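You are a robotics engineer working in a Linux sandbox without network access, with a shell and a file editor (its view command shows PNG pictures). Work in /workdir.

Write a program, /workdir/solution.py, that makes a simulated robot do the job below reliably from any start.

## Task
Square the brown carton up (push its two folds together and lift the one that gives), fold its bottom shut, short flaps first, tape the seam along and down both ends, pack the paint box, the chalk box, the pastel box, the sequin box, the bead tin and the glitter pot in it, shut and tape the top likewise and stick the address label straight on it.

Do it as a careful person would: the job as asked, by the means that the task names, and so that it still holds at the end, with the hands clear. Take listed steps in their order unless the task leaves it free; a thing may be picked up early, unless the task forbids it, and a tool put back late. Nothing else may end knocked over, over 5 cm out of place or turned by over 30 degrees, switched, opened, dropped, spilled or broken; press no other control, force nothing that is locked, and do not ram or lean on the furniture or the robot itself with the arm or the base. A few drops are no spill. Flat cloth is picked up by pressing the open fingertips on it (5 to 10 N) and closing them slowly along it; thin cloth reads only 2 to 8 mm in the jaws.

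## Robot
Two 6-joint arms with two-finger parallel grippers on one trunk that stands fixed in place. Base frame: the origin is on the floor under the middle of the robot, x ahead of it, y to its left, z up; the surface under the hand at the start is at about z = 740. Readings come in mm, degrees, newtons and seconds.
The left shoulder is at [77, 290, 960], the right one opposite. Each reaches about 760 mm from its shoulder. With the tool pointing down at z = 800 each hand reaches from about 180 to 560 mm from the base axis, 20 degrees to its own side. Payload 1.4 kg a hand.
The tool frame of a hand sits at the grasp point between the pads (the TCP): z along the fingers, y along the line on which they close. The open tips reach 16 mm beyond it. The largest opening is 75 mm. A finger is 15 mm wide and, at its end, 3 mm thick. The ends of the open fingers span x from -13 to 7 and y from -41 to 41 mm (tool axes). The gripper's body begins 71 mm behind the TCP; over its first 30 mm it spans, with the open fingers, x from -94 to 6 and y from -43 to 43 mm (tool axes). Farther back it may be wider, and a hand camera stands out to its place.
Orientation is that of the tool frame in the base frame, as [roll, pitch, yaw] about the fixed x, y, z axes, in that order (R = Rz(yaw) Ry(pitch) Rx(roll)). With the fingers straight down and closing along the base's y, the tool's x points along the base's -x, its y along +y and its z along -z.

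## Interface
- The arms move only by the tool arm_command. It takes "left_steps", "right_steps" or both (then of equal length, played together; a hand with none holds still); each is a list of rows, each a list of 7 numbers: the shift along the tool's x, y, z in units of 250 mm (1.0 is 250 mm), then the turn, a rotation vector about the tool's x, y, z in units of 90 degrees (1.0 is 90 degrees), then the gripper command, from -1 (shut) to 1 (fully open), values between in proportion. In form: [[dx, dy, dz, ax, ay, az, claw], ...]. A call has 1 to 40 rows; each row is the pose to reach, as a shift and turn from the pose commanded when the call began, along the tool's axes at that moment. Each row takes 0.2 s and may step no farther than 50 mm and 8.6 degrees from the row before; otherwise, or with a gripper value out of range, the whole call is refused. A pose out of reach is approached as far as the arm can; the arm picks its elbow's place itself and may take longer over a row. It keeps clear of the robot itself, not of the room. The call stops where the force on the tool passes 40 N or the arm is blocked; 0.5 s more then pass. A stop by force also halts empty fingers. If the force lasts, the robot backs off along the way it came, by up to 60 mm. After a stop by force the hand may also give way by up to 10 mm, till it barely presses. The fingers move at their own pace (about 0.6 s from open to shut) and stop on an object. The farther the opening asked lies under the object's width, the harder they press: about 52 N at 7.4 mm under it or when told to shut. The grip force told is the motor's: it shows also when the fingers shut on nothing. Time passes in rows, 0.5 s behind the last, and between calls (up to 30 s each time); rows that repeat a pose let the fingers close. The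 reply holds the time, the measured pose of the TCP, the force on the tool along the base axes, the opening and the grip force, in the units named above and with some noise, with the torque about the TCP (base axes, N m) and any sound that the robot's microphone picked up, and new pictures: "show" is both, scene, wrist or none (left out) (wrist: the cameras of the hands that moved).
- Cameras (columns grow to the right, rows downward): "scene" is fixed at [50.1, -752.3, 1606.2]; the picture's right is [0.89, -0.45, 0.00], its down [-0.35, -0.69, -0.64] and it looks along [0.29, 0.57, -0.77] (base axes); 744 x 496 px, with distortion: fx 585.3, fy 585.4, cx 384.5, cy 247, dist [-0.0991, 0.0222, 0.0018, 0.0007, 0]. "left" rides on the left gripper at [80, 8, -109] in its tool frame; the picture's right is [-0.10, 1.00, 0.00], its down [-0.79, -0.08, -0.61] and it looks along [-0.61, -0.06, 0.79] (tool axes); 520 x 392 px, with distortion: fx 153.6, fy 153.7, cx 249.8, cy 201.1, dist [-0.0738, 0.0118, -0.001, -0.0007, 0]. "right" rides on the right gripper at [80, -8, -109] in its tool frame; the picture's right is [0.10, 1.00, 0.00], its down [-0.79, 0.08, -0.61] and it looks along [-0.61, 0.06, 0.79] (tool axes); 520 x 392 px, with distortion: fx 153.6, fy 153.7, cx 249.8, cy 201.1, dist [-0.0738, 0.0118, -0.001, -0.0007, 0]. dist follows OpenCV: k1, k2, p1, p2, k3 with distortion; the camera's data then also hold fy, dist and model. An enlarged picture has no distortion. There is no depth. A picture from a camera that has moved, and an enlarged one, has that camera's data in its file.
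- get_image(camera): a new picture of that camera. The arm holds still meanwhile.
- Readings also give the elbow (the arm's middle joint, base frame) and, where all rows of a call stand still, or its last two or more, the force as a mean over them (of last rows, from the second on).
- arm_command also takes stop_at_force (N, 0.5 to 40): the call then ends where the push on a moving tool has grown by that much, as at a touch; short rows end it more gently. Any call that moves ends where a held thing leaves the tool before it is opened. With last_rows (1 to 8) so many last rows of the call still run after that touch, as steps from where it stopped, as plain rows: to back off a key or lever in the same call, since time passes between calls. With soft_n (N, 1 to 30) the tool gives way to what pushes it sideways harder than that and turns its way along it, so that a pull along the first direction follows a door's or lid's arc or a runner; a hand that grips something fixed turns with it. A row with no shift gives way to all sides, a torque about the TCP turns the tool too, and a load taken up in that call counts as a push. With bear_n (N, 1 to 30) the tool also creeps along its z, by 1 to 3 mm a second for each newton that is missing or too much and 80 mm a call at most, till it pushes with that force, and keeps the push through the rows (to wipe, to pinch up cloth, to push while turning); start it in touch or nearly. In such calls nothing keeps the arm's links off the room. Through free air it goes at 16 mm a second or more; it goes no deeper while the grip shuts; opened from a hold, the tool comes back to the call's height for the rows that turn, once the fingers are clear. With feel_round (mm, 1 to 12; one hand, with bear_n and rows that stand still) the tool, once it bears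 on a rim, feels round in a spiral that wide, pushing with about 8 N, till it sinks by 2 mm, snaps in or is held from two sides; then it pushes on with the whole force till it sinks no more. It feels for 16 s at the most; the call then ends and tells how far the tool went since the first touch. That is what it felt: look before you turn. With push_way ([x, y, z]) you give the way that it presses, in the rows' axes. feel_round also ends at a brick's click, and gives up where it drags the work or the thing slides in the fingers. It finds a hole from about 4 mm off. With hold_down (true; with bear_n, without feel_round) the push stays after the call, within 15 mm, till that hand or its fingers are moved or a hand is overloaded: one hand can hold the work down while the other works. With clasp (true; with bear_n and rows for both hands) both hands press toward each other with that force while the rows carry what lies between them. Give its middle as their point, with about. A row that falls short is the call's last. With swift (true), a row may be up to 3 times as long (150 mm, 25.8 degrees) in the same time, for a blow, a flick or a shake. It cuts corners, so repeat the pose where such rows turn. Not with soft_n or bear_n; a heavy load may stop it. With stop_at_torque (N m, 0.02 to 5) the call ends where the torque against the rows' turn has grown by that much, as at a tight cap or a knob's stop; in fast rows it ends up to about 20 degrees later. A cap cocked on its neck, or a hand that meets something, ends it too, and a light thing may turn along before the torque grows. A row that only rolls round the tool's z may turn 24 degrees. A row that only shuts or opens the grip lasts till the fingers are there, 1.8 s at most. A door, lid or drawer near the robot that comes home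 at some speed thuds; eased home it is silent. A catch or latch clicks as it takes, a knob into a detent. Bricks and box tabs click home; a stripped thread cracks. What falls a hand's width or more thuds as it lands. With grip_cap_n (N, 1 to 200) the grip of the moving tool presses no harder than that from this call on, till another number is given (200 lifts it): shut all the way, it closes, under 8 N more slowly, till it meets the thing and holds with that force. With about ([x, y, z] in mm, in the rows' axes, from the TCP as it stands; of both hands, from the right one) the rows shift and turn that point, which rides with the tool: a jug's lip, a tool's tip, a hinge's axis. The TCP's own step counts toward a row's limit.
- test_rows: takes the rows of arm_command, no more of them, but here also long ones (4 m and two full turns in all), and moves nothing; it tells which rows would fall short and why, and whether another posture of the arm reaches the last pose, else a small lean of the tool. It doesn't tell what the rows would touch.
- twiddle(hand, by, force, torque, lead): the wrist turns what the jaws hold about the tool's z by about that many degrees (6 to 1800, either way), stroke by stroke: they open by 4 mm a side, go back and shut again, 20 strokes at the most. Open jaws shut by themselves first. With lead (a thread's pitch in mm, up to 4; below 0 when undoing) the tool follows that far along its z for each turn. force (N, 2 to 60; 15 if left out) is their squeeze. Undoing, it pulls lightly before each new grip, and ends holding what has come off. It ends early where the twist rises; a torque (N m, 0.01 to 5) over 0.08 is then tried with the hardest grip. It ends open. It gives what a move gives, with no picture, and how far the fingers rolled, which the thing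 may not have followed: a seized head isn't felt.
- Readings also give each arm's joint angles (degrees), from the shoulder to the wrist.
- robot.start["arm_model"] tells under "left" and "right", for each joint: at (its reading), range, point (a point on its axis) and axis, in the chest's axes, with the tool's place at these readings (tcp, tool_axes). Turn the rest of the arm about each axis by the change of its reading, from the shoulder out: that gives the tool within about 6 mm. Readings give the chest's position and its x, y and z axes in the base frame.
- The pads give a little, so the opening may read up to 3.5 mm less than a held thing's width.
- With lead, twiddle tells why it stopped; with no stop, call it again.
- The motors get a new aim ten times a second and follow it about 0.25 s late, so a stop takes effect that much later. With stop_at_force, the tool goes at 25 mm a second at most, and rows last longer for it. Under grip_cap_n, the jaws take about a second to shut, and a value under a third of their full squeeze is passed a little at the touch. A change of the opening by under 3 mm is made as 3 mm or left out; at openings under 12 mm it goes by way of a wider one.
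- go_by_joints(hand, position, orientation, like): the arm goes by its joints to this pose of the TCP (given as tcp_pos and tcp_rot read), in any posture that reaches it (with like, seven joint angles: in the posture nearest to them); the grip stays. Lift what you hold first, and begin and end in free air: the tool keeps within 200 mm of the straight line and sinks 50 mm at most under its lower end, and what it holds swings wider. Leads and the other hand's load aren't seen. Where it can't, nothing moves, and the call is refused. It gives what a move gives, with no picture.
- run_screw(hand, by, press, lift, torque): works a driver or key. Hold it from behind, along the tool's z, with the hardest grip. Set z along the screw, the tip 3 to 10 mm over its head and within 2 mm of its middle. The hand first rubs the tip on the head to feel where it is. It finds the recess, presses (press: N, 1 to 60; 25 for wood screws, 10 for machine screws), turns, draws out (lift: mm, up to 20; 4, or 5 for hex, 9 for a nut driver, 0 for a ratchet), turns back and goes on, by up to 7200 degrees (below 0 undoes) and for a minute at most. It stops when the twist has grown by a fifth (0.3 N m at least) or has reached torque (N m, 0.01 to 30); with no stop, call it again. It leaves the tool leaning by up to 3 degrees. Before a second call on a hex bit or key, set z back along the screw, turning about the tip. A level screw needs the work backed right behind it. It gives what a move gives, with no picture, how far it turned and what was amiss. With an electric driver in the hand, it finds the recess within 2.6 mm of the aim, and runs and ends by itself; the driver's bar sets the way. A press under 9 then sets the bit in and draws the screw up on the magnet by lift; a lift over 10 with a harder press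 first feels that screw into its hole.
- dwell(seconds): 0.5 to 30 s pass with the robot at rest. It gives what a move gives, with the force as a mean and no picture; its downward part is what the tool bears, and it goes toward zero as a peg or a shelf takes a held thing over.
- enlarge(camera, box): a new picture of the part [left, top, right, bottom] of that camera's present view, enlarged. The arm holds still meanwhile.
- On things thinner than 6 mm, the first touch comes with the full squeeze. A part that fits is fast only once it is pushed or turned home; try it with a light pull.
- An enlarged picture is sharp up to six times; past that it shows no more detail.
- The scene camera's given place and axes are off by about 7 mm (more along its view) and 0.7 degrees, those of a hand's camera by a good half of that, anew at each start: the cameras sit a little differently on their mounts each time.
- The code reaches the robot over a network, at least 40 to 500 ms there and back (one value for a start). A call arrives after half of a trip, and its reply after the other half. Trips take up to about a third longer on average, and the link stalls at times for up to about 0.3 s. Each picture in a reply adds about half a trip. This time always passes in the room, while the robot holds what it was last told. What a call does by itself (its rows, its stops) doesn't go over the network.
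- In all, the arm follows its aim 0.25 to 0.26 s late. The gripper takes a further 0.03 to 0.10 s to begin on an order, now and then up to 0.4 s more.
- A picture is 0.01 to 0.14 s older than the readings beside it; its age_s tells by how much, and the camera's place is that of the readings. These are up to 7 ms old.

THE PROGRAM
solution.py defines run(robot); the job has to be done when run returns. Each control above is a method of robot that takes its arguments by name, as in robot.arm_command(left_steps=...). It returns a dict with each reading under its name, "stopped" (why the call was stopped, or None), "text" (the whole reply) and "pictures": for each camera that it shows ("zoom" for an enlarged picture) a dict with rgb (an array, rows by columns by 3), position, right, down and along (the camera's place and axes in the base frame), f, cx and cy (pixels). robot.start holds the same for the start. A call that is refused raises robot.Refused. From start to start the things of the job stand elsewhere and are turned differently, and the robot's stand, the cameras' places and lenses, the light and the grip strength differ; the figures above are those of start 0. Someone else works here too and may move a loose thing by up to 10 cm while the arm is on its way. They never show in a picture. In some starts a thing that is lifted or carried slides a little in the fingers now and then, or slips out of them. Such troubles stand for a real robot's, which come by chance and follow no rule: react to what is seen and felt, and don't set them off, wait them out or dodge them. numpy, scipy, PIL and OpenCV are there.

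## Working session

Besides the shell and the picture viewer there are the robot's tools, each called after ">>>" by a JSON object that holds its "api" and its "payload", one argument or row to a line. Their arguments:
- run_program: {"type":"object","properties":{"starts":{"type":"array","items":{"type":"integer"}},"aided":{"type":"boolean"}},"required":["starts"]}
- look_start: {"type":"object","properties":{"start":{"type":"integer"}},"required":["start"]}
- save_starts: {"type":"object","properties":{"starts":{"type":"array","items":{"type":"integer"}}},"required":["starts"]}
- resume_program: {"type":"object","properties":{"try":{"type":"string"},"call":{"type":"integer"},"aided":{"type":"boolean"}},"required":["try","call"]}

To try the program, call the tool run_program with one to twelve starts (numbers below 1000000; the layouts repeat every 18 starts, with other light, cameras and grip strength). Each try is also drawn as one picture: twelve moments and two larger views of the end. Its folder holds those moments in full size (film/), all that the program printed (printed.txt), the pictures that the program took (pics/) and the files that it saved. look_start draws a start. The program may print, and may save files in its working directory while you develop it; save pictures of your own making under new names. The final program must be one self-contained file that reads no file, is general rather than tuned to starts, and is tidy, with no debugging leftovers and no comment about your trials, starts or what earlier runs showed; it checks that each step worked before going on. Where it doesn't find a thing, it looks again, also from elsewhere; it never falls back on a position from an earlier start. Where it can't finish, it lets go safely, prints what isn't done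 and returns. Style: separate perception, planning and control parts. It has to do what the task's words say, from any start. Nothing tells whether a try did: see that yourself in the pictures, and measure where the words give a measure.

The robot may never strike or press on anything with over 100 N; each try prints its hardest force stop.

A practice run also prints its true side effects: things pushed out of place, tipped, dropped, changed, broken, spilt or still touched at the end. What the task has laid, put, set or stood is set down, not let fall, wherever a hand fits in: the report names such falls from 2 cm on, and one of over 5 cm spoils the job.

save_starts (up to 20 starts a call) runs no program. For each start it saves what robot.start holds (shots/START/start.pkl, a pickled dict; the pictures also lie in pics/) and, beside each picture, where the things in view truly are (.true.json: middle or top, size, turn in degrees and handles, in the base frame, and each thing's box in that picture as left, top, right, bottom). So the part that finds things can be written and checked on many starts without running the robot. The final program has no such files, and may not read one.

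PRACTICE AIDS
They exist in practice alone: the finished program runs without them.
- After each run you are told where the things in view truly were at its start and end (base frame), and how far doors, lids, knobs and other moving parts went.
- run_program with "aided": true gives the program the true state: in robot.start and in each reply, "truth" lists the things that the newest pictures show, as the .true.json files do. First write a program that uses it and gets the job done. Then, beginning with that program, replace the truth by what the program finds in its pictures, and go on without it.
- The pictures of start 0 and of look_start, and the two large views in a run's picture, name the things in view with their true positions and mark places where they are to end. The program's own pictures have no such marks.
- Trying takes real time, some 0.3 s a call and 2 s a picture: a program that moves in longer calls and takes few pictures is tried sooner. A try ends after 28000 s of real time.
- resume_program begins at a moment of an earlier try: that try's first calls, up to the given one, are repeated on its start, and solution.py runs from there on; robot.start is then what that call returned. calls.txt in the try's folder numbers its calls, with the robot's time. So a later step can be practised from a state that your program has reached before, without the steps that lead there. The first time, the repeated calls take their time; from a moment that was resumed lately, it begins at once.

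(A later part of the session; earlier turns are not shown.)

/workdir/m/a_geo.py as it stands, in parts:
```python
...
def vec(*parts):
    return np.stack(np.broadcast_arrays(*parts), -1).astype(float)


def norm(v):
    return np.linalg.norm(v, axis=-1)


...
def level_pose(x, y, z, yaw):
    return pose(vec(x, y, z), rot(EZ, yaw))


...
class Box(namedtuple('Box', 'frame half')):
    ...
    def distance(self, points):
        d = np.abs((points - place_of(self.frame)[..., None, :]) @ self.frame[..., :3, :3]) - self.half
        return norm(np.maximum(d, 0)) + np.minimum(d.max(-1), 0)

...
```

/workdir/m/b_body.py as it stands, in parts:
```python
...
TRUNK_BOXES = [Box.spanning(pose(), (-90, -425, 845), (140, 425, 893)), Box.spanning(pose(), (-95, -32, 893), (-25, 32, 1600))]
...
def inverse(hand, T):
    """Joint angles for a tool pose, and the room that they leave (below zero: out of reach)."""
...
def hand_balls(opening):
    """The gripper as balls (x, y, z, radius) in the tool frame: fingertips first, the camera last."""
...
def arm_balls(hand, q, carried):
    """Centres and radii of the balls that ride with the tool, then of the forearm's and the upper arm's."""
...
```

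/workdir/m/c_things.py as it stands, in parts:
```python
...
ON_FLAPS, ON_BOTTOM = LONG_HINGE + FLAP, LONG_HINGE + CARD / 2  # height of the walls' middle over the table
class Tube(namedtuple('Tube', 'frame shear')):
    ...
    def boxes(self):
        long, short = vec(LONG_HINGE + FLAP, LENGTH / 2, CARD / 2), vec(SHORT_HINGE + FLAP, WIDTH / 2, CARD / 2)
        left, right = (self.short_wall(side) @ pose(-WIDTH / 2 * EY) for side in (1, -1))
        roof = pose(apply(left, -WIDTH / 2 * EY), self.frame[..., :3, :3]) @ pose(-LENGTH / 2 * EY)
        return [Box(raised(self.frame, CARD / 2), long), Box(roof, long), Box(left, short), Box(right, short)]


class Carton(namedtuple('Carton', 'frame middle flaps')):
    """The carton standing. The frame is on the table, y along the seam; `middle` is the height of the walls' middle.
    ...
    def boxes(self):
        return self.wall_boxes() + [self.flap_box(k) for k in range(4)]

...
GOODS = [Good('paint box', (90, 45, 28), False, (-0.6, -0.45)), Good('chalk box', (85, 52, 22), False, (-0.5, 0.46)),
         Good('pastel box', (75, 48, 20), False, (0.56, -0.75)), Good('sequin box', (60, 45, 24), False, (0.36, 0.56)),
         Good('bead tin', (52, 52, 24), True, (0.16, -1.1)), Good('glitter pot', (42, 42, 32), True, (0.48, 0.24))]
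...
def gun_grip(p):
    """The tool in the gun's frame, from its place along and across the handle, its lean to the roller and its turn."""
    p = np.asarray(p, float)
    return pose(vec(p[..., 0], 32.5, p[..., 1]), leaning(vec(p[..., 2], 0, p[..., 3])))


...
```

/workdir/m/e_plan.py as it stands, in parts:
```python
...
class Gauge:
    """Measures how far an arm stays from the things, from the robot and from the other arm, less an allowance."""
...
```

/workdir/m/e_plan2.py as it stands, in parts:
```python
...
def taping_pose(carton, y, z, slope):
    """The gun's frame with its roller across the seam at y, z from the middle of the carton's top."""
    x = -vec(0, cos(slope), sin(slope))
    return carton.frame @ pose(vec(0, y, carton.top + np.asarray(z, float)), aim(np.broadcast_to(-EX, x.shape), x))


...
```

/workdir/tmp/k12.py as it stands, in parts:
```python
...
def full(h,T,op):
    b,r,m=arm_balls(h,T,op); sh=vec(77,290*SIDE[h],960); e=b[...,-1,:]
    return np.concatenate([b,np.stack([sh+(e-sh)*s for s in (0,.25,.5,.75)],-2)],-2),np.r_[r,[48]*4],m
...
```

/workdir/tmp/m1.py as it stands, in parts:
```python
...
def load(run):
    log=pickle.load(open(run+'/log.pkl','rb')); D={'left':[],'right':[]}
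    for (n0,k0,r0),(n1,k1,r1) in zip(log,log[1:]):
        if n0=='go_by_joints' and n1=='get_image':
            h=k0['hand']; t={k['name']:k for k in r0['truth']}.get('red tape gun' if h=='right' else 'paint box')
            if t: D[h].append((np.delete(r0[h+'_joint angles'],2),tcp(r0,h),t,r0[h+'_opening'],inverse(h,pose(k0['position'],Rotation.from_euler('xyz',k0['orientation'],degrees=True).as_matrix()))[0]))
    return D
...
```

```bash
cd /workdir && cat m/h_job.py
```

```text
SHORT_YAW, LONG_YAW = -11.0, 56.0  # how the carton stands for its short flaps, and for its long flaps and the tape
CREASE_SETS = 20.0  # seconds for which a fold is held
FLIP_OFFSET = 30.0  # how far from the middle of its walls the carton is held to be turned over


class Job(Bench):
    def __init__(self, robot):
        super().__init__(robot)
        self.station = self.gun_home = self.grip = None

    def steps(self):
        def closing(end):
            return [(f'fold the short {end} flaps', self.fold_short_flaps), (f'fold the long {end} flaps', self.fold_long_flaps),
                    (f'tape the {end}', self.tape)]

        return ([('calibrate', self.calibrate), ('find the things', self.survey), ('square the carton up', self.square_up),
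                 ('stand it bottom up', self.stand_up)] + closing('bottom') + [('turn the carton over', self.turn_over)]
                + [(f'pack the {good.name}', lambda good=good: self.pack(good)) for good in GOODS]
                + closing('top') + [('put the tape gun back', self.return_gun), ('stick the label on', self.stick_label)])

    # ------------------------------------------------------------------------------------------------ squaring up
    def square_up(self):
        for attempt in range(6):
            self.see_tube()
            if 84 <= self.tube.shear <= 100:
                return
            flat = self.tube.shear < 15
            shears = np.r_[np.linspace(58 if flat else min(self.tube.shear, 90) - 6, STOP_UNTIL, 6), 114, 124, 132, 137 + attempt]
            stop, push = plan_stop(self.planner, self.tube, 48), plan_shear(self.planner, self.tube, shears)
            if flat:
                drift = self.break_open(min(20 + 4 * attempt, 32))
                stop, push = shifted(stop, drift), shifted(push, drift)
                self.move({'left': Path.through(stop[1], -2 * EZ), 'right': push[2]}, step=6, turn=3)
            else:
                self.go('left', stop[0], 0)
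                self.go('right', push[0], 0)
                self.move({'left': Path.through(stop[1], -2 * EZ), 'right': push[1]}, step=10, hold=1)
            self.push_over(stop[2], push[2:], 20 + 10 * attempt)
        raise Trouble('the carton does not stay square')

    def break_open(self, force):
        """Pushes the two folds together until the right one gives, and lifts that. Tells how far off the folds were seen."""
        right, across = self.arms['right'], self.tube.frame[:3, 1]
        stop, lift = plan_stop(self.planner, self.tube, 30), plan_lift(self.planner, self.tube)
        self.go('left', stop[0], 0)
        self.go('right', lift[0], 0)
        self.move({'left': raised(stop[1], 12), 'right': raised(lift[1], 12)}, step=12)
        self.move({'left': Path.through(stop[1], -5 * EZ), 'right': Path.through(lift[1], -4 * EZ)}, step=5, hold=2)
        lift = raised(lift, right.tip[2] - TABLE + 2)
        self.move({'left': Path.through(stop[1], -20 * EZ - 2 * across), 'right': lift[1]}, step=5, hold=1)
        self.move({'right': Path.through(lift[2], 4 * across)}, step=4, hold=2)
        drift = across * (across @ place_of(right.tool - lift[2]))
        lift = shifted(lift, drift)
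        self.move({'right': Path.through(lift[3], 6 * across)}, step=6, hold=1)
        for tool, shear, push in zip(lift[3:], LIFT_SHEARS, (force, 14, 8, 4)):
            self.move({'left': Path.through(stop[1], -20 * EZ - max(push - 8, push / 2) * across),
                       'right': Path.through(tool, push * (across * cos(shear - 8) - EZ * sin(shear - 8)))}, step=6, turn=2, hold=2)
        return drift / 2

    def push_over(self, stop, push, rows):
        """Leans the tube well past square and holds it there for so many rows, since it springs back."""
        self.move({'right': push[:6]}, step=10)
        self.move({'left': stop}, step=15)
        self.set_tube(self.tube._replace(shear=STOP_UNTIL))
        self.park('left')
        self.move({'right': push[6:]}, step=6, hold=rows)
        self.move({'right': push[:3:-1]}, step=10)
        self.move({'right': shifted(push[4], rotate(self.tube.frame, (0, -70, 40)))}, step=12)
        self.set_tube(self.tube._replace(shear=90))

    # ------------------------------------------------------------------------------------------------ carrying the carton
    def carry(self, frames, rolls, half, body, spin, weight=0.7):
        """Takes the carton between the fingertips of both hands through these frames and rolls, and lets go of it."""
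        def carton_at(frames, rolls):
            return [Box.spanning(turned(frames, EY, rolls), *body)]

        plans = {hand: plan_clasp(self.planner, hand, frames, rolls, half, spin, carton_at) for hand in HANDS}
        for hand in HANDS:
            self.go(hand, plans[hand][0], 0)
        self.move({hand: plans[hand][1] for hand in HANDS}, step=15)
        squeeze = {hand: -SIDE[hand] * (6 + weight / 2) * frames[:, :3, 1] for hand in HANDS}
        self.move({hand: Path.through(plans[hand][2], squeeze[hand][0]) for hand in HANDS}, step=5, hold=2)
        gripped = abs(norm(self.arms['left'].tip - self.arms['right'].tip) - 2 * half) < 12
        if gripped:
            self.move({hand: Path.through(plans[hand][3:-3], squeeze[hand][1:-1] + EZ * weight / 2) for hand in HANDS}, step=10, turn=4)
            self.move({hand: Path.through(plans[hand][-3], squeeze[hand][-1]) for hand in HANDS}, step=5, hold=2)
        out = [-2, -1] if gripped else [1, 0]
        self.move({hand: plans[hand][out] for hand in HANDS}, step=8)
        return gripped

    def stand_up(self):
        self.station = plan_station(self.planner, self.sheet)
        for attempt in range(3):
            if attempt:
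                self.square_up()
            grasp = self.tube.frame @ pose(vec(0, -cos(self.tube.shear), sin(self.tube.shear)) * WIDTH / 2 + EZ * CARD / 2)
            goal = level_pose(*self.station, TABLE, SHORT_YAW)
            frames = np.concatenate([raised(grasp, vec(0, 25)), raised(goal, vec(*[175] * 7, ON_FLAPS + 8, ON_FLAPS - 3))])
            size = vec(ON_FLAPS, (LENGTH + CARD) / 2, (WIDTH + CARD) / 2)
            if self.carry(frames, np.r_[0, 0, np.linspace(0, 92, 7), 92, 92], size[1], (-size, size), -35):
                self.set_carton(Carton(goal, ON_FLAPS, np.zeros(4)))
                return self.see_carton()
        raise Trouble('the carton could not be taken by its ends')

    def turn_over(self):
        """Rolls the carton end over end, held by its long walls near the open end."""
        height = ON_FLAPS - FLIP_OFFSET
        size = vec((LENGTH + CARD) / 2, (WIDTH + CARD) / 2)
        for _ in range(3):
            self.see_carton()
            grasp = turned(self.carton.facing(LONG_YAW).frame, EZ, -90)
            goal = level_pose(*self.station, TABLE, -15)
            down = ON_BOTTOM + FLIP_OFFSET
            frames = np.concatenate([raised(grasp, height + vec(0, 25)), raised(goal, vec(*[185] * 11, down + 25, down - 3))])
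            rolls = np.r_[0, 0, np.linspace(0, 186, 11), 186, 186]
            if self.carry(frames, rolls, size[1], ((*-size, -height), (*size, ON_BOTTOM + FLIP_OFFSET)), -150):
                self.set_carton(Carton(turned(goal, EZ, 90), ON_BOTTOM, np.zeros(4)))
                return self.turn_to(SHORT_YAW)
        raise Trouble('the carton could not be taken by its sides')

    def turn_to(self, yaw):
        """Slides the open carton round to this yaw at its station, held by an upright long flap."""
        for _ in range(4):
            self.see_carton()
            self.set_carton(self.carton.facing(yaw))
            goal = level_pose(*self.station, TABLE, yaw)
            distance, angle = gap(self.carton.frame, goal)
            if distance < 20 and angle < 7:
                return
            hand, poses = plan_turn(self.planner, self.carton, goal)
            self.go(hand, poses[0], 44)
            self.move({hand: poses[1]}, step=12, hold=1)
            if self.rig.grip(hand, 0) > 1:
                self.move({hand: poses[2:-1]}, step=12, turn=3, hold=2)
                self.set_carton(self.carton._replace(frame=goal))
            self.rig.grip(hand, 44)
            self.move({hand: raised(self.arms[hand].goal, 60)}, step=15)
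            self.rig.grip(hand, 0)
        raise Trouble('the carton could not be turned')

    # ------------------------------------------------------------------------------------------------ folding
    def fold(self, sides, last):
        """Each hand folds the flap of its side to this angle and holds it till the crease has set; tells whether both got there.

        The hands push against each other, so the carton stays put.
        """
        angles = np.linspace(max(0.0, min(*self.carton.flaps[sides], 90) - 10), last, int(last / 11))
        plans = {hand: plan_fold(self.planner, hand, self.carton, k, angles) for hand, k in zip(HANDS, sides)}
        for hand, (poses, _) in plans.items():
            self.go(hand, poses[0], 0)
        self.move({hand: poses[1] for hand, (poses, _) in plans.items()}, step=12)
        trackers = [Tracker(self.arms[hand]) for hand in HANDS]
        targets = [[*zip(poses[2:], forces[2:]), (poses[-1], forces[-1])] for poses, forces in plans.values()]
        reached = self.follow(trackers, targets, 24, step=8)
        folded = reached == len(targets[0])
        if folded:
            self.rig.wait(CREASE_SETS)
        self.move({hand: poses[:reached + 2][::-1] for hand, (poses, _) in plans.items()}, step=14)
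        flaps = self.carton.flaps.copy()
        flaps[sides] = 0.6 * last * folded
        self.set_carton(self.carton._replace(flaps=flaps))
        return folded

    def fold_short_flaps(self):
        for _ in range(3):
            self.turn_to(SHORT_YAW)
            if self.fold([0, 2], 149):
                self.see_carton()
                if self.carton.flaps[[0, 2]].min() > 70:
                    return
        raise Trouble('the short flaps do not stay down')

    def fold_long_flaps(self):
        for _ in range(3):
            self.turn_to(LONG_YAW)
            if self.fold([3, 1], 90):
                self.see_carton()
                if self.carton.flaps[[1, 3]].min() > 36:
                    return
        raise Trouble('the long flaps do not stay bent')

    # ------------------------------------------------------------------------------------------------ the tape gun
    def take_gun(self, nominal):
        """Grips the lying gun by its handle and lifts it."""
        for _ in range(3):
            self.grip = plan_gun_grasp(self.planner, self.gun, nominal)[0]
            grasp = self.gun @ gun_grip(self.grip)
            self.go('right', raised(grasp, 70), 52)
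            found = find_gun([self.rig.look('right', outline(gun_boxes(self.gun)))], self.gun)
            if found.agreement > 0.4 and gap(found.value @ ROLL, self.gun @ ROLL)[0] < 10:
                self.move({'right': grasp}, step=10, hold=2)
                if abs(self.rig.grip('right', 0) - 21) < 4:
                    self.arms['right'].load, self.obstacles['gun'] = gun_load(self.grip), []
                    self.move({'right': raised(grasp, vec(15, 90))}, step=8, hold=1)
                    return self.measure_grip()
                self.rig.grip('right', 52)
                self.move({'right': raised(grasp, 70)}, step=12)
            self.see_gun()
        raise Trouble('the tape gun could not be gripped')

    def measure_grip(self):
        """The handle may slide in the fingers: sees how it lies in them now."""
        arm = self.arms['right']
        view = self.rig.look('right', outline(gun_boxes(arm.tool @ inv(gun_grip(self.grip)))))
        found = find_grip(view, arm.tool, self.grip)
        if arm.opening < 15 or found.agreement < 0.4:
            raise Trouble('the tape gun has slipped out')
        self.grip, arm.load = found.value, gun_load(found.value)

    def lay_gun(self, place):
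        arm = self.arms['right']
        self.go('right', raised(place @ gun_grip(self.grip), 70))
        self.measure_grip()
        grasp = place @ gun_grip(self.grip)
        self.move({'right': raised(grasp, 12)}, step=10)
        arm.load = NO_LOAD
        self.move({'right': raised(grasp, -1)}, step=4, hold=2)
        self.rig.grip('right', 52)
        self.move({'right': raised(grasp, 70)}, step=12)
        self.set_gun(place)
        self.rig.grip('right', 0)

    def fetch_gun(self):
        """Takes the gun with the camera on the roller's side, after turning it on the table if the wrist needs that."""
        self.see_gun()
        if self.gun_home is None:
            self.gun_home = self.gun
        for _ in range(3):
            if plan_gun_grasp(self.planner, self.gun, TAPING_GRIP)[1] >= -2:
                return self.take_gun(TAPING_GRIP)
            place = plan_gun_place(self.planner, self.gun, [block((*self.station - 165, TABLE), (*self.station + 165, 900))])
            self.take_gun(TURNING_GRIP)
            self.lay_gun(place)
            self.see_gun()
        raise Trouble('the tape gun lies out of reach')

    def return_gun(self):
        for _ in range(3):
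            self.see_gun()
            distance, angle = gap(self.gun @ pose(GUN_CENTRE), self.gun_home @ pose(GUN_CENTRE))
            if distance < 20 and angle < 10:
                return
            self.take_gun(TURNING_GRIP)
            self.lay_gun(self.gun_home)
        raise Trouble('the tape gun is not back in its place')

    # ------------------------------------------------------------------------------------------------ taping
    def hold_seam(self):
        """The left fingers press both long flaps flat."""
        poses, openings, forces = plan_seam_hold(self.planner, self.carton, max(self.carton.flaps[[1, 3]].min() - 3, 36))
        self.go('left', poses[0], FULL_OPENING)
        self.move({'left': poses[1]}, step=10)
        for tool, opening, force in zip(poses[2:], openings[2:], forces[2:]):
            self.move({'left': Path.through(tool, -force * EZ)}, step=6, hold=1, opening=opening)
        self.move({'left': Path.through(poses[-1], -22 * EZ)}, step=6, hold=2)
        self.set_carton(self.carton._replace(flaps=np.full(4, 90.0)))
        if self.arms['left'].tip[2] > TABLE + self.carton.top + 8:
            raise Trouble('the long flaps do not go down')

    def press(self, hand, tool, force):
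        self.go(hand, raised(tool, 35), 0)
        self.move({hand: raised(tool, 6)}, step=10)
        self.move({hand: Path.through(tool, -force * EZ)}, step=5, hold=2)

    def lift_off(self, hand, height=35):
        self.move({hand: raised(self.arms[hand].goal, vec(3, height))}, step=8)

    def roll(self, tracker, stations):
        """Takes the roller through stations: y, z, the handle's slope, and the push along y and z."""
        for y, z, slope, *push in stations:
            tool = taping_pose(self.carton, y, z, slope) @ gun_grip(self.grip)
            for _ in range(3):
                self.move({'right': tracker.path(tool, rotate(self.carton.frame, (0, *push)), any(push))}, step=8, turn=3, hold=1)
                if tracker.learn() < 5:
                    break

    def tape(self):
        self.fetch_gun()
        gun_place = self.gun
        self.see_carton(['left'])
        self.hold_seam()
        wall = (LENGTH + CARD) / 2 + ROLLER
        self.go('right', taping_pose(self.carton, -wall - 22, 25, UPRIGHT) @ gun_grip(self.grip))
        self.measure_grip()
        tracker = Tracker(self.arms['right'], place_of(inv(gun_grip(self.grip))), 0.6)
        self.roll(tracker, [(-wall - 14, -DOWN_THE_ENDS, UPRIGHT, 0, 0)])
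        self.roll(tracker, [(-wall, z, UPRIGHT, 4.5, 0) for z in np.linspace(-DOWN_THE_ENDS, -8, 4)])
        self.roll(tracker, [(-wall + 4, 9, UPRIGHT, 3, -3)] + [(y, ROLLER, UPRIGHT, 0, -5.5) for y in (-112, -94, -76)])
        self.lift_off('left')
        side = plan_press(self.planner, 'left', raised(self.carton.frame, self.carton.top), [(56, 20, 0)], (-165, 48, -70))[0]
        self.press('left', side, 22)
        self.roll(tracker, [(y, ROLLER, np.interp(y, (-76, 100), (UPRIGHT, LEANING)), 0, -5.5) for y in np.linspace(-55, 112, 9)])
        self.roll(tracker, [(wall - 4, 9, LEANING, -3.5, -3.5)] + [(wall, z, LEANING, -5, 0) for z in np.linspace(-10, -DOWN_THE_ENDS, 4)])
        self.roll(tracker, [(wall + 20, -DOWN_THE_ENDS, LEANING, 0, 0), (wall + 60, -30, 60, 0, 0), (wall + 60, 50, 70, 0, 0)])
        self.lift_off('left', 60)
        self.lay_gun(gun_place)
        self.see_carton()
        if self.carton.flaps.min() < 80:
            raise Trouble('the tape does not hold the flaps')

    # ------------------------------------------------------------------------------------------------ packing
    def pack(self, good):
        arm = self.arms['left']
        for _ in range(5):
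            self.see_carton(['right'])
            self.see_good(good)
            destination = packed_pose(self.carton, good)
            here, there, grip, margin = plan_pick(self.planner, good, self.goods[good], destination)
            staged = margin < -4
            if staged:
                destination = plan_staging(self.planner, good)
                here, there, grip, margin = plan_pick(self.planner, good, self.goods[good], destination, 30)
                if margin < -5:
                    raise Trouble(f'the {good.name} lies out of reach')
            if not self.pick(good, here, grip):
                continue
            above = raised(there, 70 if staged else TABLE + self.carton.middle + ON_FLAPS + 25 - destination[2, 3])
            self.go('left', above)
            self.move({'left': raised(there, 14)}, step=12, hold=1)
            self.move({'left': raised(there, -1.5)}, step=4, hold=2)
            held = arm.opening > good.size[1] - 6
            self.rig.grip('left', good.size[1] + 9)
            arm.load = NO_LOAD
            self.move({'left': [raised(there, 25), above]}, step=12)
            self.rig.grip('left', 0)
            if held and not staged:
                self.goods[good] = destination
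                return
            self.set_good(good, destination if staged else self.goods[good])
        raise Trouble(f'the {good.name} could not be packed')

    def pick(self, good, grasp, grip):
        arm, frame, opening = self.arms['left'], self.goods[good], min(good.size[1] + 20, FULL_OPENING)
        self.go('left', raised(grasp, 70), opening)
        found = find_good([self.rig.look('left', drum(frame, 70, 0, 30))], good, frame, 12)
        if found.agreement < 0.25 or gap(found.value, frame)[0] > 9:
            return False
        self.move({'left': shifted(grasp, place_of(found.value - frame))}, step=10, hold=2)
        if abs(self.rig.grip('left', 0) - good.size[1] + 1) < 4.5:
            arm.load, self.obstacles[good.name] = good_load(good, grip), []
            self.move({'left': raised(arm.goal, vec(15, 70))}, step=10, hold=1)
            if arm.opening > good.size[1] - 6:
                return True
        arm.load = NO_LOAD
        self.rig.grip('left', opening)
        self.move({'left': raised(grasp, 70)}, step=12)
        return False

    # ------------------------------------------------------------------------------------------------ the label
    def stick_label(self):
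        pass
```

```bash
cd /workdir && cat tmp/f5.py; ls tmp | tr '\n' ' '; cat t.py | head -50
```

```text
from t import *
job,_,_=state(57,6)
for st in ((400,-50),(400,-120),(352,-50),(352,-120),(400,0)):
 for mid in (ON_FLAPS,ON_BOTTOM):
  c=Carton(level_pose(*st,740,56),mid,np.full(4,90.)); o=[]
  for beta in (10,20,28):
    grip=vec(-192,0,beta,180)
    for sl in (25,35,45):
        T=taping_pose(c,133.75,vec(10,-55),sl)@gun_grip(grip); q,room=inverse('right',T)
        g=Gauge('right',hand_balls(22),c.boxes(),None,True)
        o.append('%3.0f/%3.0f'%(room.min(),g(q).min()))
    o.append('|')
  print(st,int(mid),*o)
a.png b.png c1.py cal.pkl cal48_0.pkl cal48_4.pkl cal48_5.pkl cal48_7.pkl d1.py dry dry.out f1.py f2.py f3.py f4.py f5.py g1.py g2.py h.py i1.txt i2.txt k.py k1.py k10.py k11.py k12.py k2.py k3.py k4.py k5.py k6.py k9.py l.py lay.py layouts.pkl m0.png m1.png m1.py m2.png m2.py m3.py m4.py m5.py m6.py m7.py m8.py o1.py o2.py p1.py p2.py p3.py p4.py p5.py p6.py s1.py s2.py s3.py s4.py s5.py s6.py s7.py sh.py sheet.png sheets.pkl t1.py v1.py # dev helpers on top of the real modules
import glob, json, pickle, sys, os, time
for _f in sorted(glob.glob('/workdir/m/[a-z]_*.py')): exec(compile(open(_f).read(),_f,'exec'))
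np.set_printoptions(precision=1,suppress=True,linewidth=170)
def save(n,rgb): cv2.imwrite(n,rgb[:,:,::-1] if rgb.ndim==3 else rgb)
def sheet_(ims,cols=4,scale=1.0,out='/workdir/tmp/a.png'):
    ims=[cv2.resize(i if i.ndim==3 else np.dstack([i]*3),None,fx=scale,fy=scale,interpolation=cv2.INTER_AREA) for i in ims]
    H=max(i.shape[0] for i in ims); W=max(i.shape[1] for i in ims); rows=-(-len(ims)//cols); o=np.zeros((rows*H,cols*W,3),np.uint8)
    for k,i in enumerate(ims): o[k//cols*H:k//cols*H+i.shape[0],k%cols*W:k%cols*W+i.shape[1]]=i
    save(out,o)
def text(im,s,y=14):
    im=np.ascontiguousarray(im); cv2.putText(im,str(s),(3,y),0,0.5,(0,0,0),3); cv2.putText(im,str(s),(3,y),0,0.5,(255,255,0),1); return im
def rundir(n=None): return sorted(glob.glob('/workdir/runs/*'))[-1] if n is None else glob.glob('/workdir/runs/%03d_start%s'%(n if isinstance(n,tuple) else (n,'*')))[0]
import io
def loads(b):
    class U(pickle.Unpickler):
        def persistent_load(self,n): return None if n=='#robot' else globals()[n]
    return U(io.BytesIO(b)).load()
def views(n): return [dict(loads(open(f,'rb').read()),file=f) for f in sorted(glob.glob(rundir(n)+'/v*.pkl'))]
def state(n,k): return loads(pickle.load(open(rundir(n)+'/states.pkl','rb'))[str(k)][1])
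def draw(v,solids,im=None,col=(0,255,255)):
    im=np.ascontiguousarray(v.rgb.copy() if im is None else im)
    for c in solids: cv2.polylines(im,[cv2.convexHull(v.fixed_point(np.reshape(c,(-1,3)),1))],True,col,1,cv2.LINE_AA,4)
    return im
def grey(e): return np.dstack([np.clip(e*127+128,0,255).astype(np.uint8)]*3)
```

```bash
cd /workdir && cat > tmp/f6.py <<'E'
from t import *
import pickle
L=pickle.load(open('tmp/layouts.pkl','rb'))
print(type(L), len(L))
def parts(c,T,hand='right'):
    q,room=inverse(hand,T); car=hand_balls(22); ce,r=arm_balls(hand,q,car)
    pad=r+np.minimum(0.04*norm(ce-ce[:,:1]),12)
    d=[(b.distance(ce[:,:-4])-12-pad[:,:-4]) for b in TRUNK_BOXES]
    g=Gauge(hand,car,c.boxes(),None,True)
    return room.min(),g(q).min(),d[0].min(),d[0].min(0).argmin(),d[1].min()
print(len(hand_balls(22)))
for st in ((400,-50),(352,-50),(352,-120),(352,0)):
 for yaw in (15,25,35,45):
  o=[]
  for mid in (ON_FLAPS,ON_BOTTOM):
   c=Carton(level_pose(*st,740,yaw),mid,np.full(4,90.))
   for beta in (10,25):
    grip=vec(-192,0,beta,180)
    T=taping_pose(c,vec(133.75,133.75,160),vec(10,-55,-55),35)@gun_grip(grip)
    N=taping_pose(c,vec(-155,-133,-76,0),vec(-55,10,12,12),vec(88,88,88,65))@gun_grip(grip)
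    o.append('%3.0f/%3.0f (%3.0f#%d %3.0f) n%3.0f/%3.0f'%(*parts(c,T),*parts(c,N)[:2]))
  print(st,yaw,' | '.join(o))
E
./py tmp/f6.py; cat ideal.py | head -60
```

```text
<class 'dict'> 18
33
(400, -50) 15  13/ 61 ( 64#32  61) n 37/ 80 | -36/ 31 ( 47#32  66) n 35/ 98 |  16/ 24 ( 24#32  61) n 22/ 80 | -25/ -2 ( -2#32  68) n 37/108
(400, -50) 25  21/ 40 ( 48#32  40) n 43/ 80 |  -1/ 31 ( 62#32  43) n 40/103 |  21/ -8 ( -8#32  42) n 30/ 80 |   9/-18 (-18#32  43) n 44/111
(400, -50) 35  26/ 20 ( 42#32  20) n 50/ 80 |  19/ 22 ( 63#32  22) n 40/103 |  26/-34 (-34#32  20) n 39/ 80 |  19/-21 (-21#32  21) n 50/111
(400, -50) 45  32/ -0 ( 41#32  -0) n 46/ 80 |  23/ -3 ( 63#32  -3) n 35/101 |  29/-42 (-42#32  -0) n 35/ 80 |  23/-21 (-21#32  -4) n 45/110
(352, -50) 15  11/ 41 ( 43#32  41) n 31/ 80 | -44/ 27 ( 35#32  46) n 33/ 94 |  11/-24 (-24#32  39) n 14/ 80 | -33/-33 (-33#32  46) n 29/ 93
(352, -50) 25  16/ 16 ( 41#32  16) n 35/ 80 |  -9/ 20 ( 56#32  20) n 42/100 |  16/-42 (-42#32  16) n 20/ 80 |   2/-21 (-21#32  20) n 35/103
(352, -50) 35  20/-12 ( 41#32 -12) n 42/ 80 |  15/ -9 ( 63#32  -9) n 44/102 |  20/-42 (-42#32 -13) n 28/ 80 |  15/-21 (-21#32 -10) n 42/106
(352, -50) 45  25/-39 ( 41#32 -39) n 47/ 80 |  18/-39 ( 63#32 -39) n 41/101 |  25/-42 (-42#32 -39) n 31/ 80 |  18/-40 (-21#32 -40) n 46/110
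(352, -120) 15  12/ 43 ( 43#32  43) n 31/ 80 |  -8/ 21 ( 56#32  49) n 38/ 97 |  12/-24 (-24#32  42) n 14/ 80 |   3/-21 (-21#32  49) n 29/ 93
(352, -120) 25  16/ 16 ( 41#32  16) n 37/ 80 |  13/ 21 ( 63#32  21) n 47/100 |  16/-42 (-42#32  16) n 22/ 80 |  13/-21 (-21#32  21) n 36/103
(352, -120) 35  19/-14 ( 41#32 -14) n 42/ 80 |  15/-12 ( 63#32 -12) n 44/100 |  19/-42 (-42#32 -14) n 25/ 80 |  15/-21 (-21#32 -13) n 41/106
(352, -120) 45  23/-39 ( 41#32 -39) n 34/ 80 |  16/-47 ( 63#32 -47) n 40/ 97 |  23/-42 (-42#32 -39) n 23/ 80 |  16/-47 (-21#32 -47) n 38/107
(352, 0) 15  -9/ 38 ( 38#32  38) n 29/ 80 | -72/ 23 ( 23#32  44) n 29/ 90 |  -3/-24 (-24#32  39) n 17/ 80 | -61/-40 (-40#32  44) n 31/ 93
(352, 0) 25  15/ 16 ( 41#32  16) n 37/ 80 | -33/ 20 ( 41#32  20) n 36/ 99 |  16/-42 (-42#32  16) n 22/ 80 | -22/-29 (-29#32  20) n 37/103
(352, 0) 35  21/-10 ( 41#32 -10) n 43/ 80 |   1/ -7 ( 63#32  -7) n 40/103 |  21/-42 (-42#32 -11) n 30/ 80 |  12/-21 (-21#32  -7) n 44/106
(352, 0) 45  26/-34 ( 41#32 -34) n 50/ 80 |  18/-32 ( 63#32 -32) n 40/103 |  26/-42 (-42#32 -35) n 38/ 80 |  18/-34 (-21#32 -34) n 50/111
# offline: the whole job in an ideal world, to see whether everything can be planned
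exec(open("/workdir/t.py").read())
import traceback
src=open('/workdir/dry2.py').read()
L=pickle.load(open('/workdir/tmp/layouts.pkl','rb'))
class Fake:
    class Refused(Exception): pass
    def __init__(s,n):
        s.start=pickle.load(open(f'/workdir/shots/{n}/start.pkl','rb')); s.T={}; s.o={'left':75,'right':75}; s.m={}; s.calls=s.pics=s.rows=0; s.width=None
        for h in s.o: s.T[h]=pose(s.start[h+'_tcp_pos'],Rotation.from_euler('xyz',s.start[h+'_tcp_rot'],degrees=True).as_matrix()); s.m[h]=inv(s.T[h])@camera_pose(s.start['pictures'][h])
    def r(s):
        d=dict(stopped=None,text='t: 0',t=0); s.calls+=1
        for h,T in s.T.items():
            a=s.job.arms[h]; T=s.real.get(h,T) if hasattr(s,'real') else T
            d.update({h+'_tcp_pos':T[:3,3],h+'_tcp_rot':Rotation.from_matrix(T[:3,:3]).as_euler('xyz',degrees=True),h+'_wrist_force':[0,0,0],h+'_opening':s.o[h]})
        return d
    def arm_command(s,**k):
        for h in s.T:
            if h+'_steps' in k:
                w=np.array(k[h+'_steps']); P=pose(w[:,:3]*250,from_rotvec(w[:,3:6]*90)); d,a=gap(np.concatenate([pose()[None],P[:-1]]),P); s.rows+=len(w)
                if d.max()>50 or a.max()>8.6 or len(w)>40: print('ROW TOO LONG',d.max(),a.max(),len(w),STEP)
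                s.T[h]=s.T[h]@P[-1]; s.o[h]=max(37.5*(w[-1,6]+1),s.width(h))
        return s.r()
    def go_by_joints(s,hand,position,orientation,**k): return s.r()
    def __getattr__(s,n):
        if n=='real': raise AttributeError
        return lambda **k:s.r()
def world(n):
    global find_tube,find_carton,find_gun,find_label,find_good,find_grip,STEP
    t=L[n]; R=Fake(n); job=R.job=Job(R); F=lambda v:Found(v,1,1); P=lambda k,z,d=0:level_pose(*t[k]['centre'][:2],z,t[k]['yaw']+d)
    tube=Tube(P('brown carton',TABLE,90),2); gun=P('red tape gun',TABLE+GUN_LYING)@pose((141.5,-50.5,0))
    find_tube=lambda v,g=None,h=():F(g or tube); find_carton=lambda v,g,h=():F(g); find_gun=lambda v,g=None,h=():F(gun if g is None else g)
    find_label=lambda v,g=None,h=():F(P('address label',815,90)); find_good=lambda v,good,guess=None,reach=0,hiders=():F(P(good.name,TABLE) if guess is None else guess)
    find_grip=lambda v,tool,g:F(g)
    def look(hand,points): R.pics+=1
    job.rig.look=look
    def width(h):
        a=job.arms[h]; p=place_of(a.goal); c=[0]
        if a.load.weight and R.o[h]>0: return R.o[h] if a.asked_opening==0 else 0
        if h=='right' and job.gun is not None and norm(apply(inv(job.gun),p)-(-192,32.5,0))<15: c.append(21)
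        c+=[g.size[1]-1 for g,f in job.goods.items() if h=='left' and job.obstacles[g.name] and norm(p-place_of(f))<45]
        if job.carton is not None and any(job.carton.flap_box(k).distance(p[None])[0]<2 for k in(1,3)): c.append(3)
        if job.label is not None and hasattr(job,'pinch'): c.append(0.3)
        return max(c)
    R.width=width
    send=job.rig.send
    def ideal_send(rows,o):
        s=send(rows,o)
        for h in rows: a=job.arms[h]; a.tool=a.goal; a.read=a.sent
        for h,a in job.arms.items(): a.tool=a.goal
        return s
    job.rig.send=ideal_send
    edge=SHEETS[n]; job.sheet=sheet_plane(*edge); job.obstacles['sheet']=sheet_boxes(job.sheet); job.obstacles['unknown']=[block((140,-900,TABLE),(1200,900,850))]
    for a in job.arms.values(): a.adrift=False
    return job,R
SHEETS=pickle.load(open('/workdir/tmp/sheets.pkl','rb'))
_solve=Planner.solve; MARG={}
def solve(self,gauge,build,centre,spread,what,cost=None,least=-3.0):
    b,P=_solve(self,gauge,build,centre,spread,what,cost,-99); q,room=inverse(gauge.hand,P); m=(room.min()-4,gauge(q).min())
    if min(m)<least:
```

```bash
cd /workdir && cat > tmp/f7.py <<'E'
from t import *
L=pickle.load(open('tmp/layouts.pkl','rb')); S=pickle.load(open('tmp/sheets.pkl','rb'))
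for n in sorted(L):
    t=L[n]; f=lambda k:'%4.0f %4.0f %4.0f'%(*t[k]['centre'][:2],t[k]['yaw'])
    g=np.array([t[x.name]['centre'][:2] for x in GOODS])
    print(n,'sheet',np.round(S[n]).astype(int) if n in S else '-','| carton',f('brown carton'),'| gun',f('red tape gun'),'| label',f('address label'),'| goods',' '.join('%d,%d'%tuple(x) for x in g))
E
./py tmp/f7.py; sed -n 60,200p ideal.py
```

```text
0 sheet [ 539 -149    0] | carton  262 -102  -89 | gun  350 -508   13 | label  602 -460  -83 | goods 388,121 224,132 233,252 472,220 609,114 499,135
1 sheet [ 577 -144    0] | carton  397  -84  -95 | gun  392 -452   21 | label  642 -438  -98 | goods 375,103 485,208 291,223 646,139 484,107 263,132
2 sheet [603 -63   0] | carton  382   -3 -107 | gun  443 -417    3 | label  668 -367  -80 | goods 491,204 339,202 363,325 547,358 655,336 263,344
3 sheet [646   9   0] | carton  392   69  -82 | gun  434 -377    8 | label  711 -349  -59 | goods 536,273 374,247 426,363 384,454 543,376 692,393
4 sheet [ 641 -166    0] | carton  441  -61 -110 | gun  446 -473   23 | label  681 -525  -95 | goods 465,187 345,187 447,299 589,113 569,216 677,190
5 sheet [567  19   0] | carton  363   83  -77 | gun  397 -307   -2 | label  650 -284 -123 | goods 436,311 295,313 286,460 571,346 640,448 396,424
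6 sheet [619  52   0] | carton  317  112  -75 | gun  407 -289   23 | label  684 -284  -91 | goods 396,354 263,326 283,449 511,255 515,368 539,454
7 sheet [702 -91   0] | carton  470  -42  -87 | gun  513 -397    9 | label  749 -414  -75 | goods 556,174 367,170 470,276 727,240 591,287 358,301
8 sheet [658  -2   0] | carton  483   58  -79 | gun  495 -343   20 | label  723 -356  -96 | goods 500,355 375,247 397,373 677,294 630,412 584,270
    if min(m)<least:
        try: b,P=_solve(self,gauge,build,centre,spread,what,cost,least); q,room=inverse(gauge.hand,P); m=(room.min()-4,gauge(q).min())
        except Trouble: pass
    if min(m)<LIM: print('   ',STEP,gauge.hand[0],what,'room %.0f@%d free %.0f@%d'%(m[0],room.argmin(),m[1],gauge(q).argmin()),b.round(),q[room.argmin()].round() if m[0]<0 else '')
    return b,P
Planner.solve=solve; LIM=float(os.environ.get('LIM',-1))
if __name__=='__main__':
    for n in map(int,sys.argv[1].split(',')):
        job,R=world(n); t0=time.time(); print('layout',n)
        for STEP,(name,f) in list(enumerate(job.steps()))[1:int(sys.argv[2]) if len(sys.argv)>2 else None]:
            try: f()
            except Exception as e: print('  FAIL',STEP,name,repr(e),[ (x.name,x.lineno) for x in traceback.extract_tb(e.__traceback__)][1:]); break
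        print('  station',job.station,'calls',R.calls,'rows',R.rows,'pics',R.pics,'%.0fs'%(time.time()-t0))Traceback (most recent call last):
  File "/workdir/tmp/f7.py", line 6, in <module>
    print(n,'sheet',np.round(S[n]).astype(int) if n in S else '-','| carton',f('brown carton'),'| gun',f('red tape gun'),'| label',f('address label'),'| goods',' '.join('%d,%d'%tuple(x) for x in g))
                                                                                                       ~^^^^^^^^^^^^^^^^
  File "/workdir/tmp/f7.py", line 4, in <lambda>
    t=L[n]; f=lambda k:'%4.0f %4.0f %4.0f'%(*t[k]['centre'][:2],t[k]['yaw'])
                                             ~^^^
KeyError: 'red tape gun'
```

```bash
cd /workdir && cat > tmp/f7.py <<'E'
from t import *
L=pickle.load(open('tmp/layouts.pkl','rb')); S=pickle.load(open('tmp/sheets.pkl','rb'))
for n in sorted(L)[9:]:
    t=L[n]; f=lambda k:'%4.0f %4.0f %4.0f'%(*t[k]['centre'][:2],t[k]['yaw']) if k in t else '-'
    g=np.array([t[x.name]['centre'][:2] for x in GOODS if x.name in t])
    print(n,'sheet',np.round(S[n]).astype(int) if n in S else '-','| carton',f('brown carton'),'| gun',f('red tape gun'),'| label',f('address label'),'| goods',' '.join('%d,%d'%tuple(x) for x in g))
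print(list(L[0]),list(L[9]))
E
./py tmp/f7.py; ls shots
```

```text
9 sheet [588 -90   0] | carton  398  -30  -90 | gun - | label  653 -460  -90 | goods 517,277 270,192 258,305 610,275 583,175 414,323
10 sheet [588 -40   0] | carton  398   20  -90 | gun - | label  653 -410  -90 | goods 433,220 358,409 310,254 439,323 565,347 623,232
11 sheet - | carton - | gun - | label  603 -360  -90 | goods 390,239 229,241 320,364 483,455 483,326 541,254
12 sheet - | carton - | gun - | label  728 -326  -77 | goods 503,244 419,392 368,496 587,509 538,368 630,355
13 sheet [537 -95   0] | carton  297  -35  -83 | gun - | label  602 -434  -56 | goods 571,250 205,190 222,298 498,208 422,286 413,191
14 sheet [ 538 -140    0] | carton  348  -80  -90 | gun - | label  603 -510  -90 | goods 408,126 222,117 289,243 556,249 531,148 480,271
15 sheet - | carton - | gun - | label  663 -337  -88 | goods 506,337 400,219 320,392 541,222 726,270 419,316
16 sheet - | carton - | gun - | label  730 -405 -105 | goods 418,191 450,357 329,294 528,240 557,329 644,314
17 sheet [626  40   0] | carton  392  100  -71 | gun - | label  691 -325 -106 | goods 492,326 343,329 444,476 614,420 716,414 330,461
['brown carton', 'paint box', 'brown carton inside', 'chalk box', 'pastel box', 'sequin box', 'bead tin', 'glitter pot', 'address label', 'brown carton left top flap', 'brown carton left wall', 'brown carton front top flap', 'brown carton left bottom flap', 'brown carton front bottom flap', 'brown carton back top flap', 'brown carton back wall', 'wooden gift tray', 'needle case', 'round tape measure', 'brown carton back bottom flap', 'red tape gun', 'brown carton right top flap', 'brown carton right wall', 'brown carton right bottom flap'] ['brown carton', 'paint box', 'brown carton inside', 'chalk box', 'pastel box',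 'sequin box', 'bead tin', 'glitter pot', 'address label', 'brown carton front bottom flap', 'brown carton left bottom flap', 'brown carton back bottom flap', 'brown carton left wall', 'brown carton right bottom flap', 'brown carton back wall', 'brown carton right wall']
0
1
10
11
12
13
14
15
16
17
2
3
4
5
6
7
8
9
```

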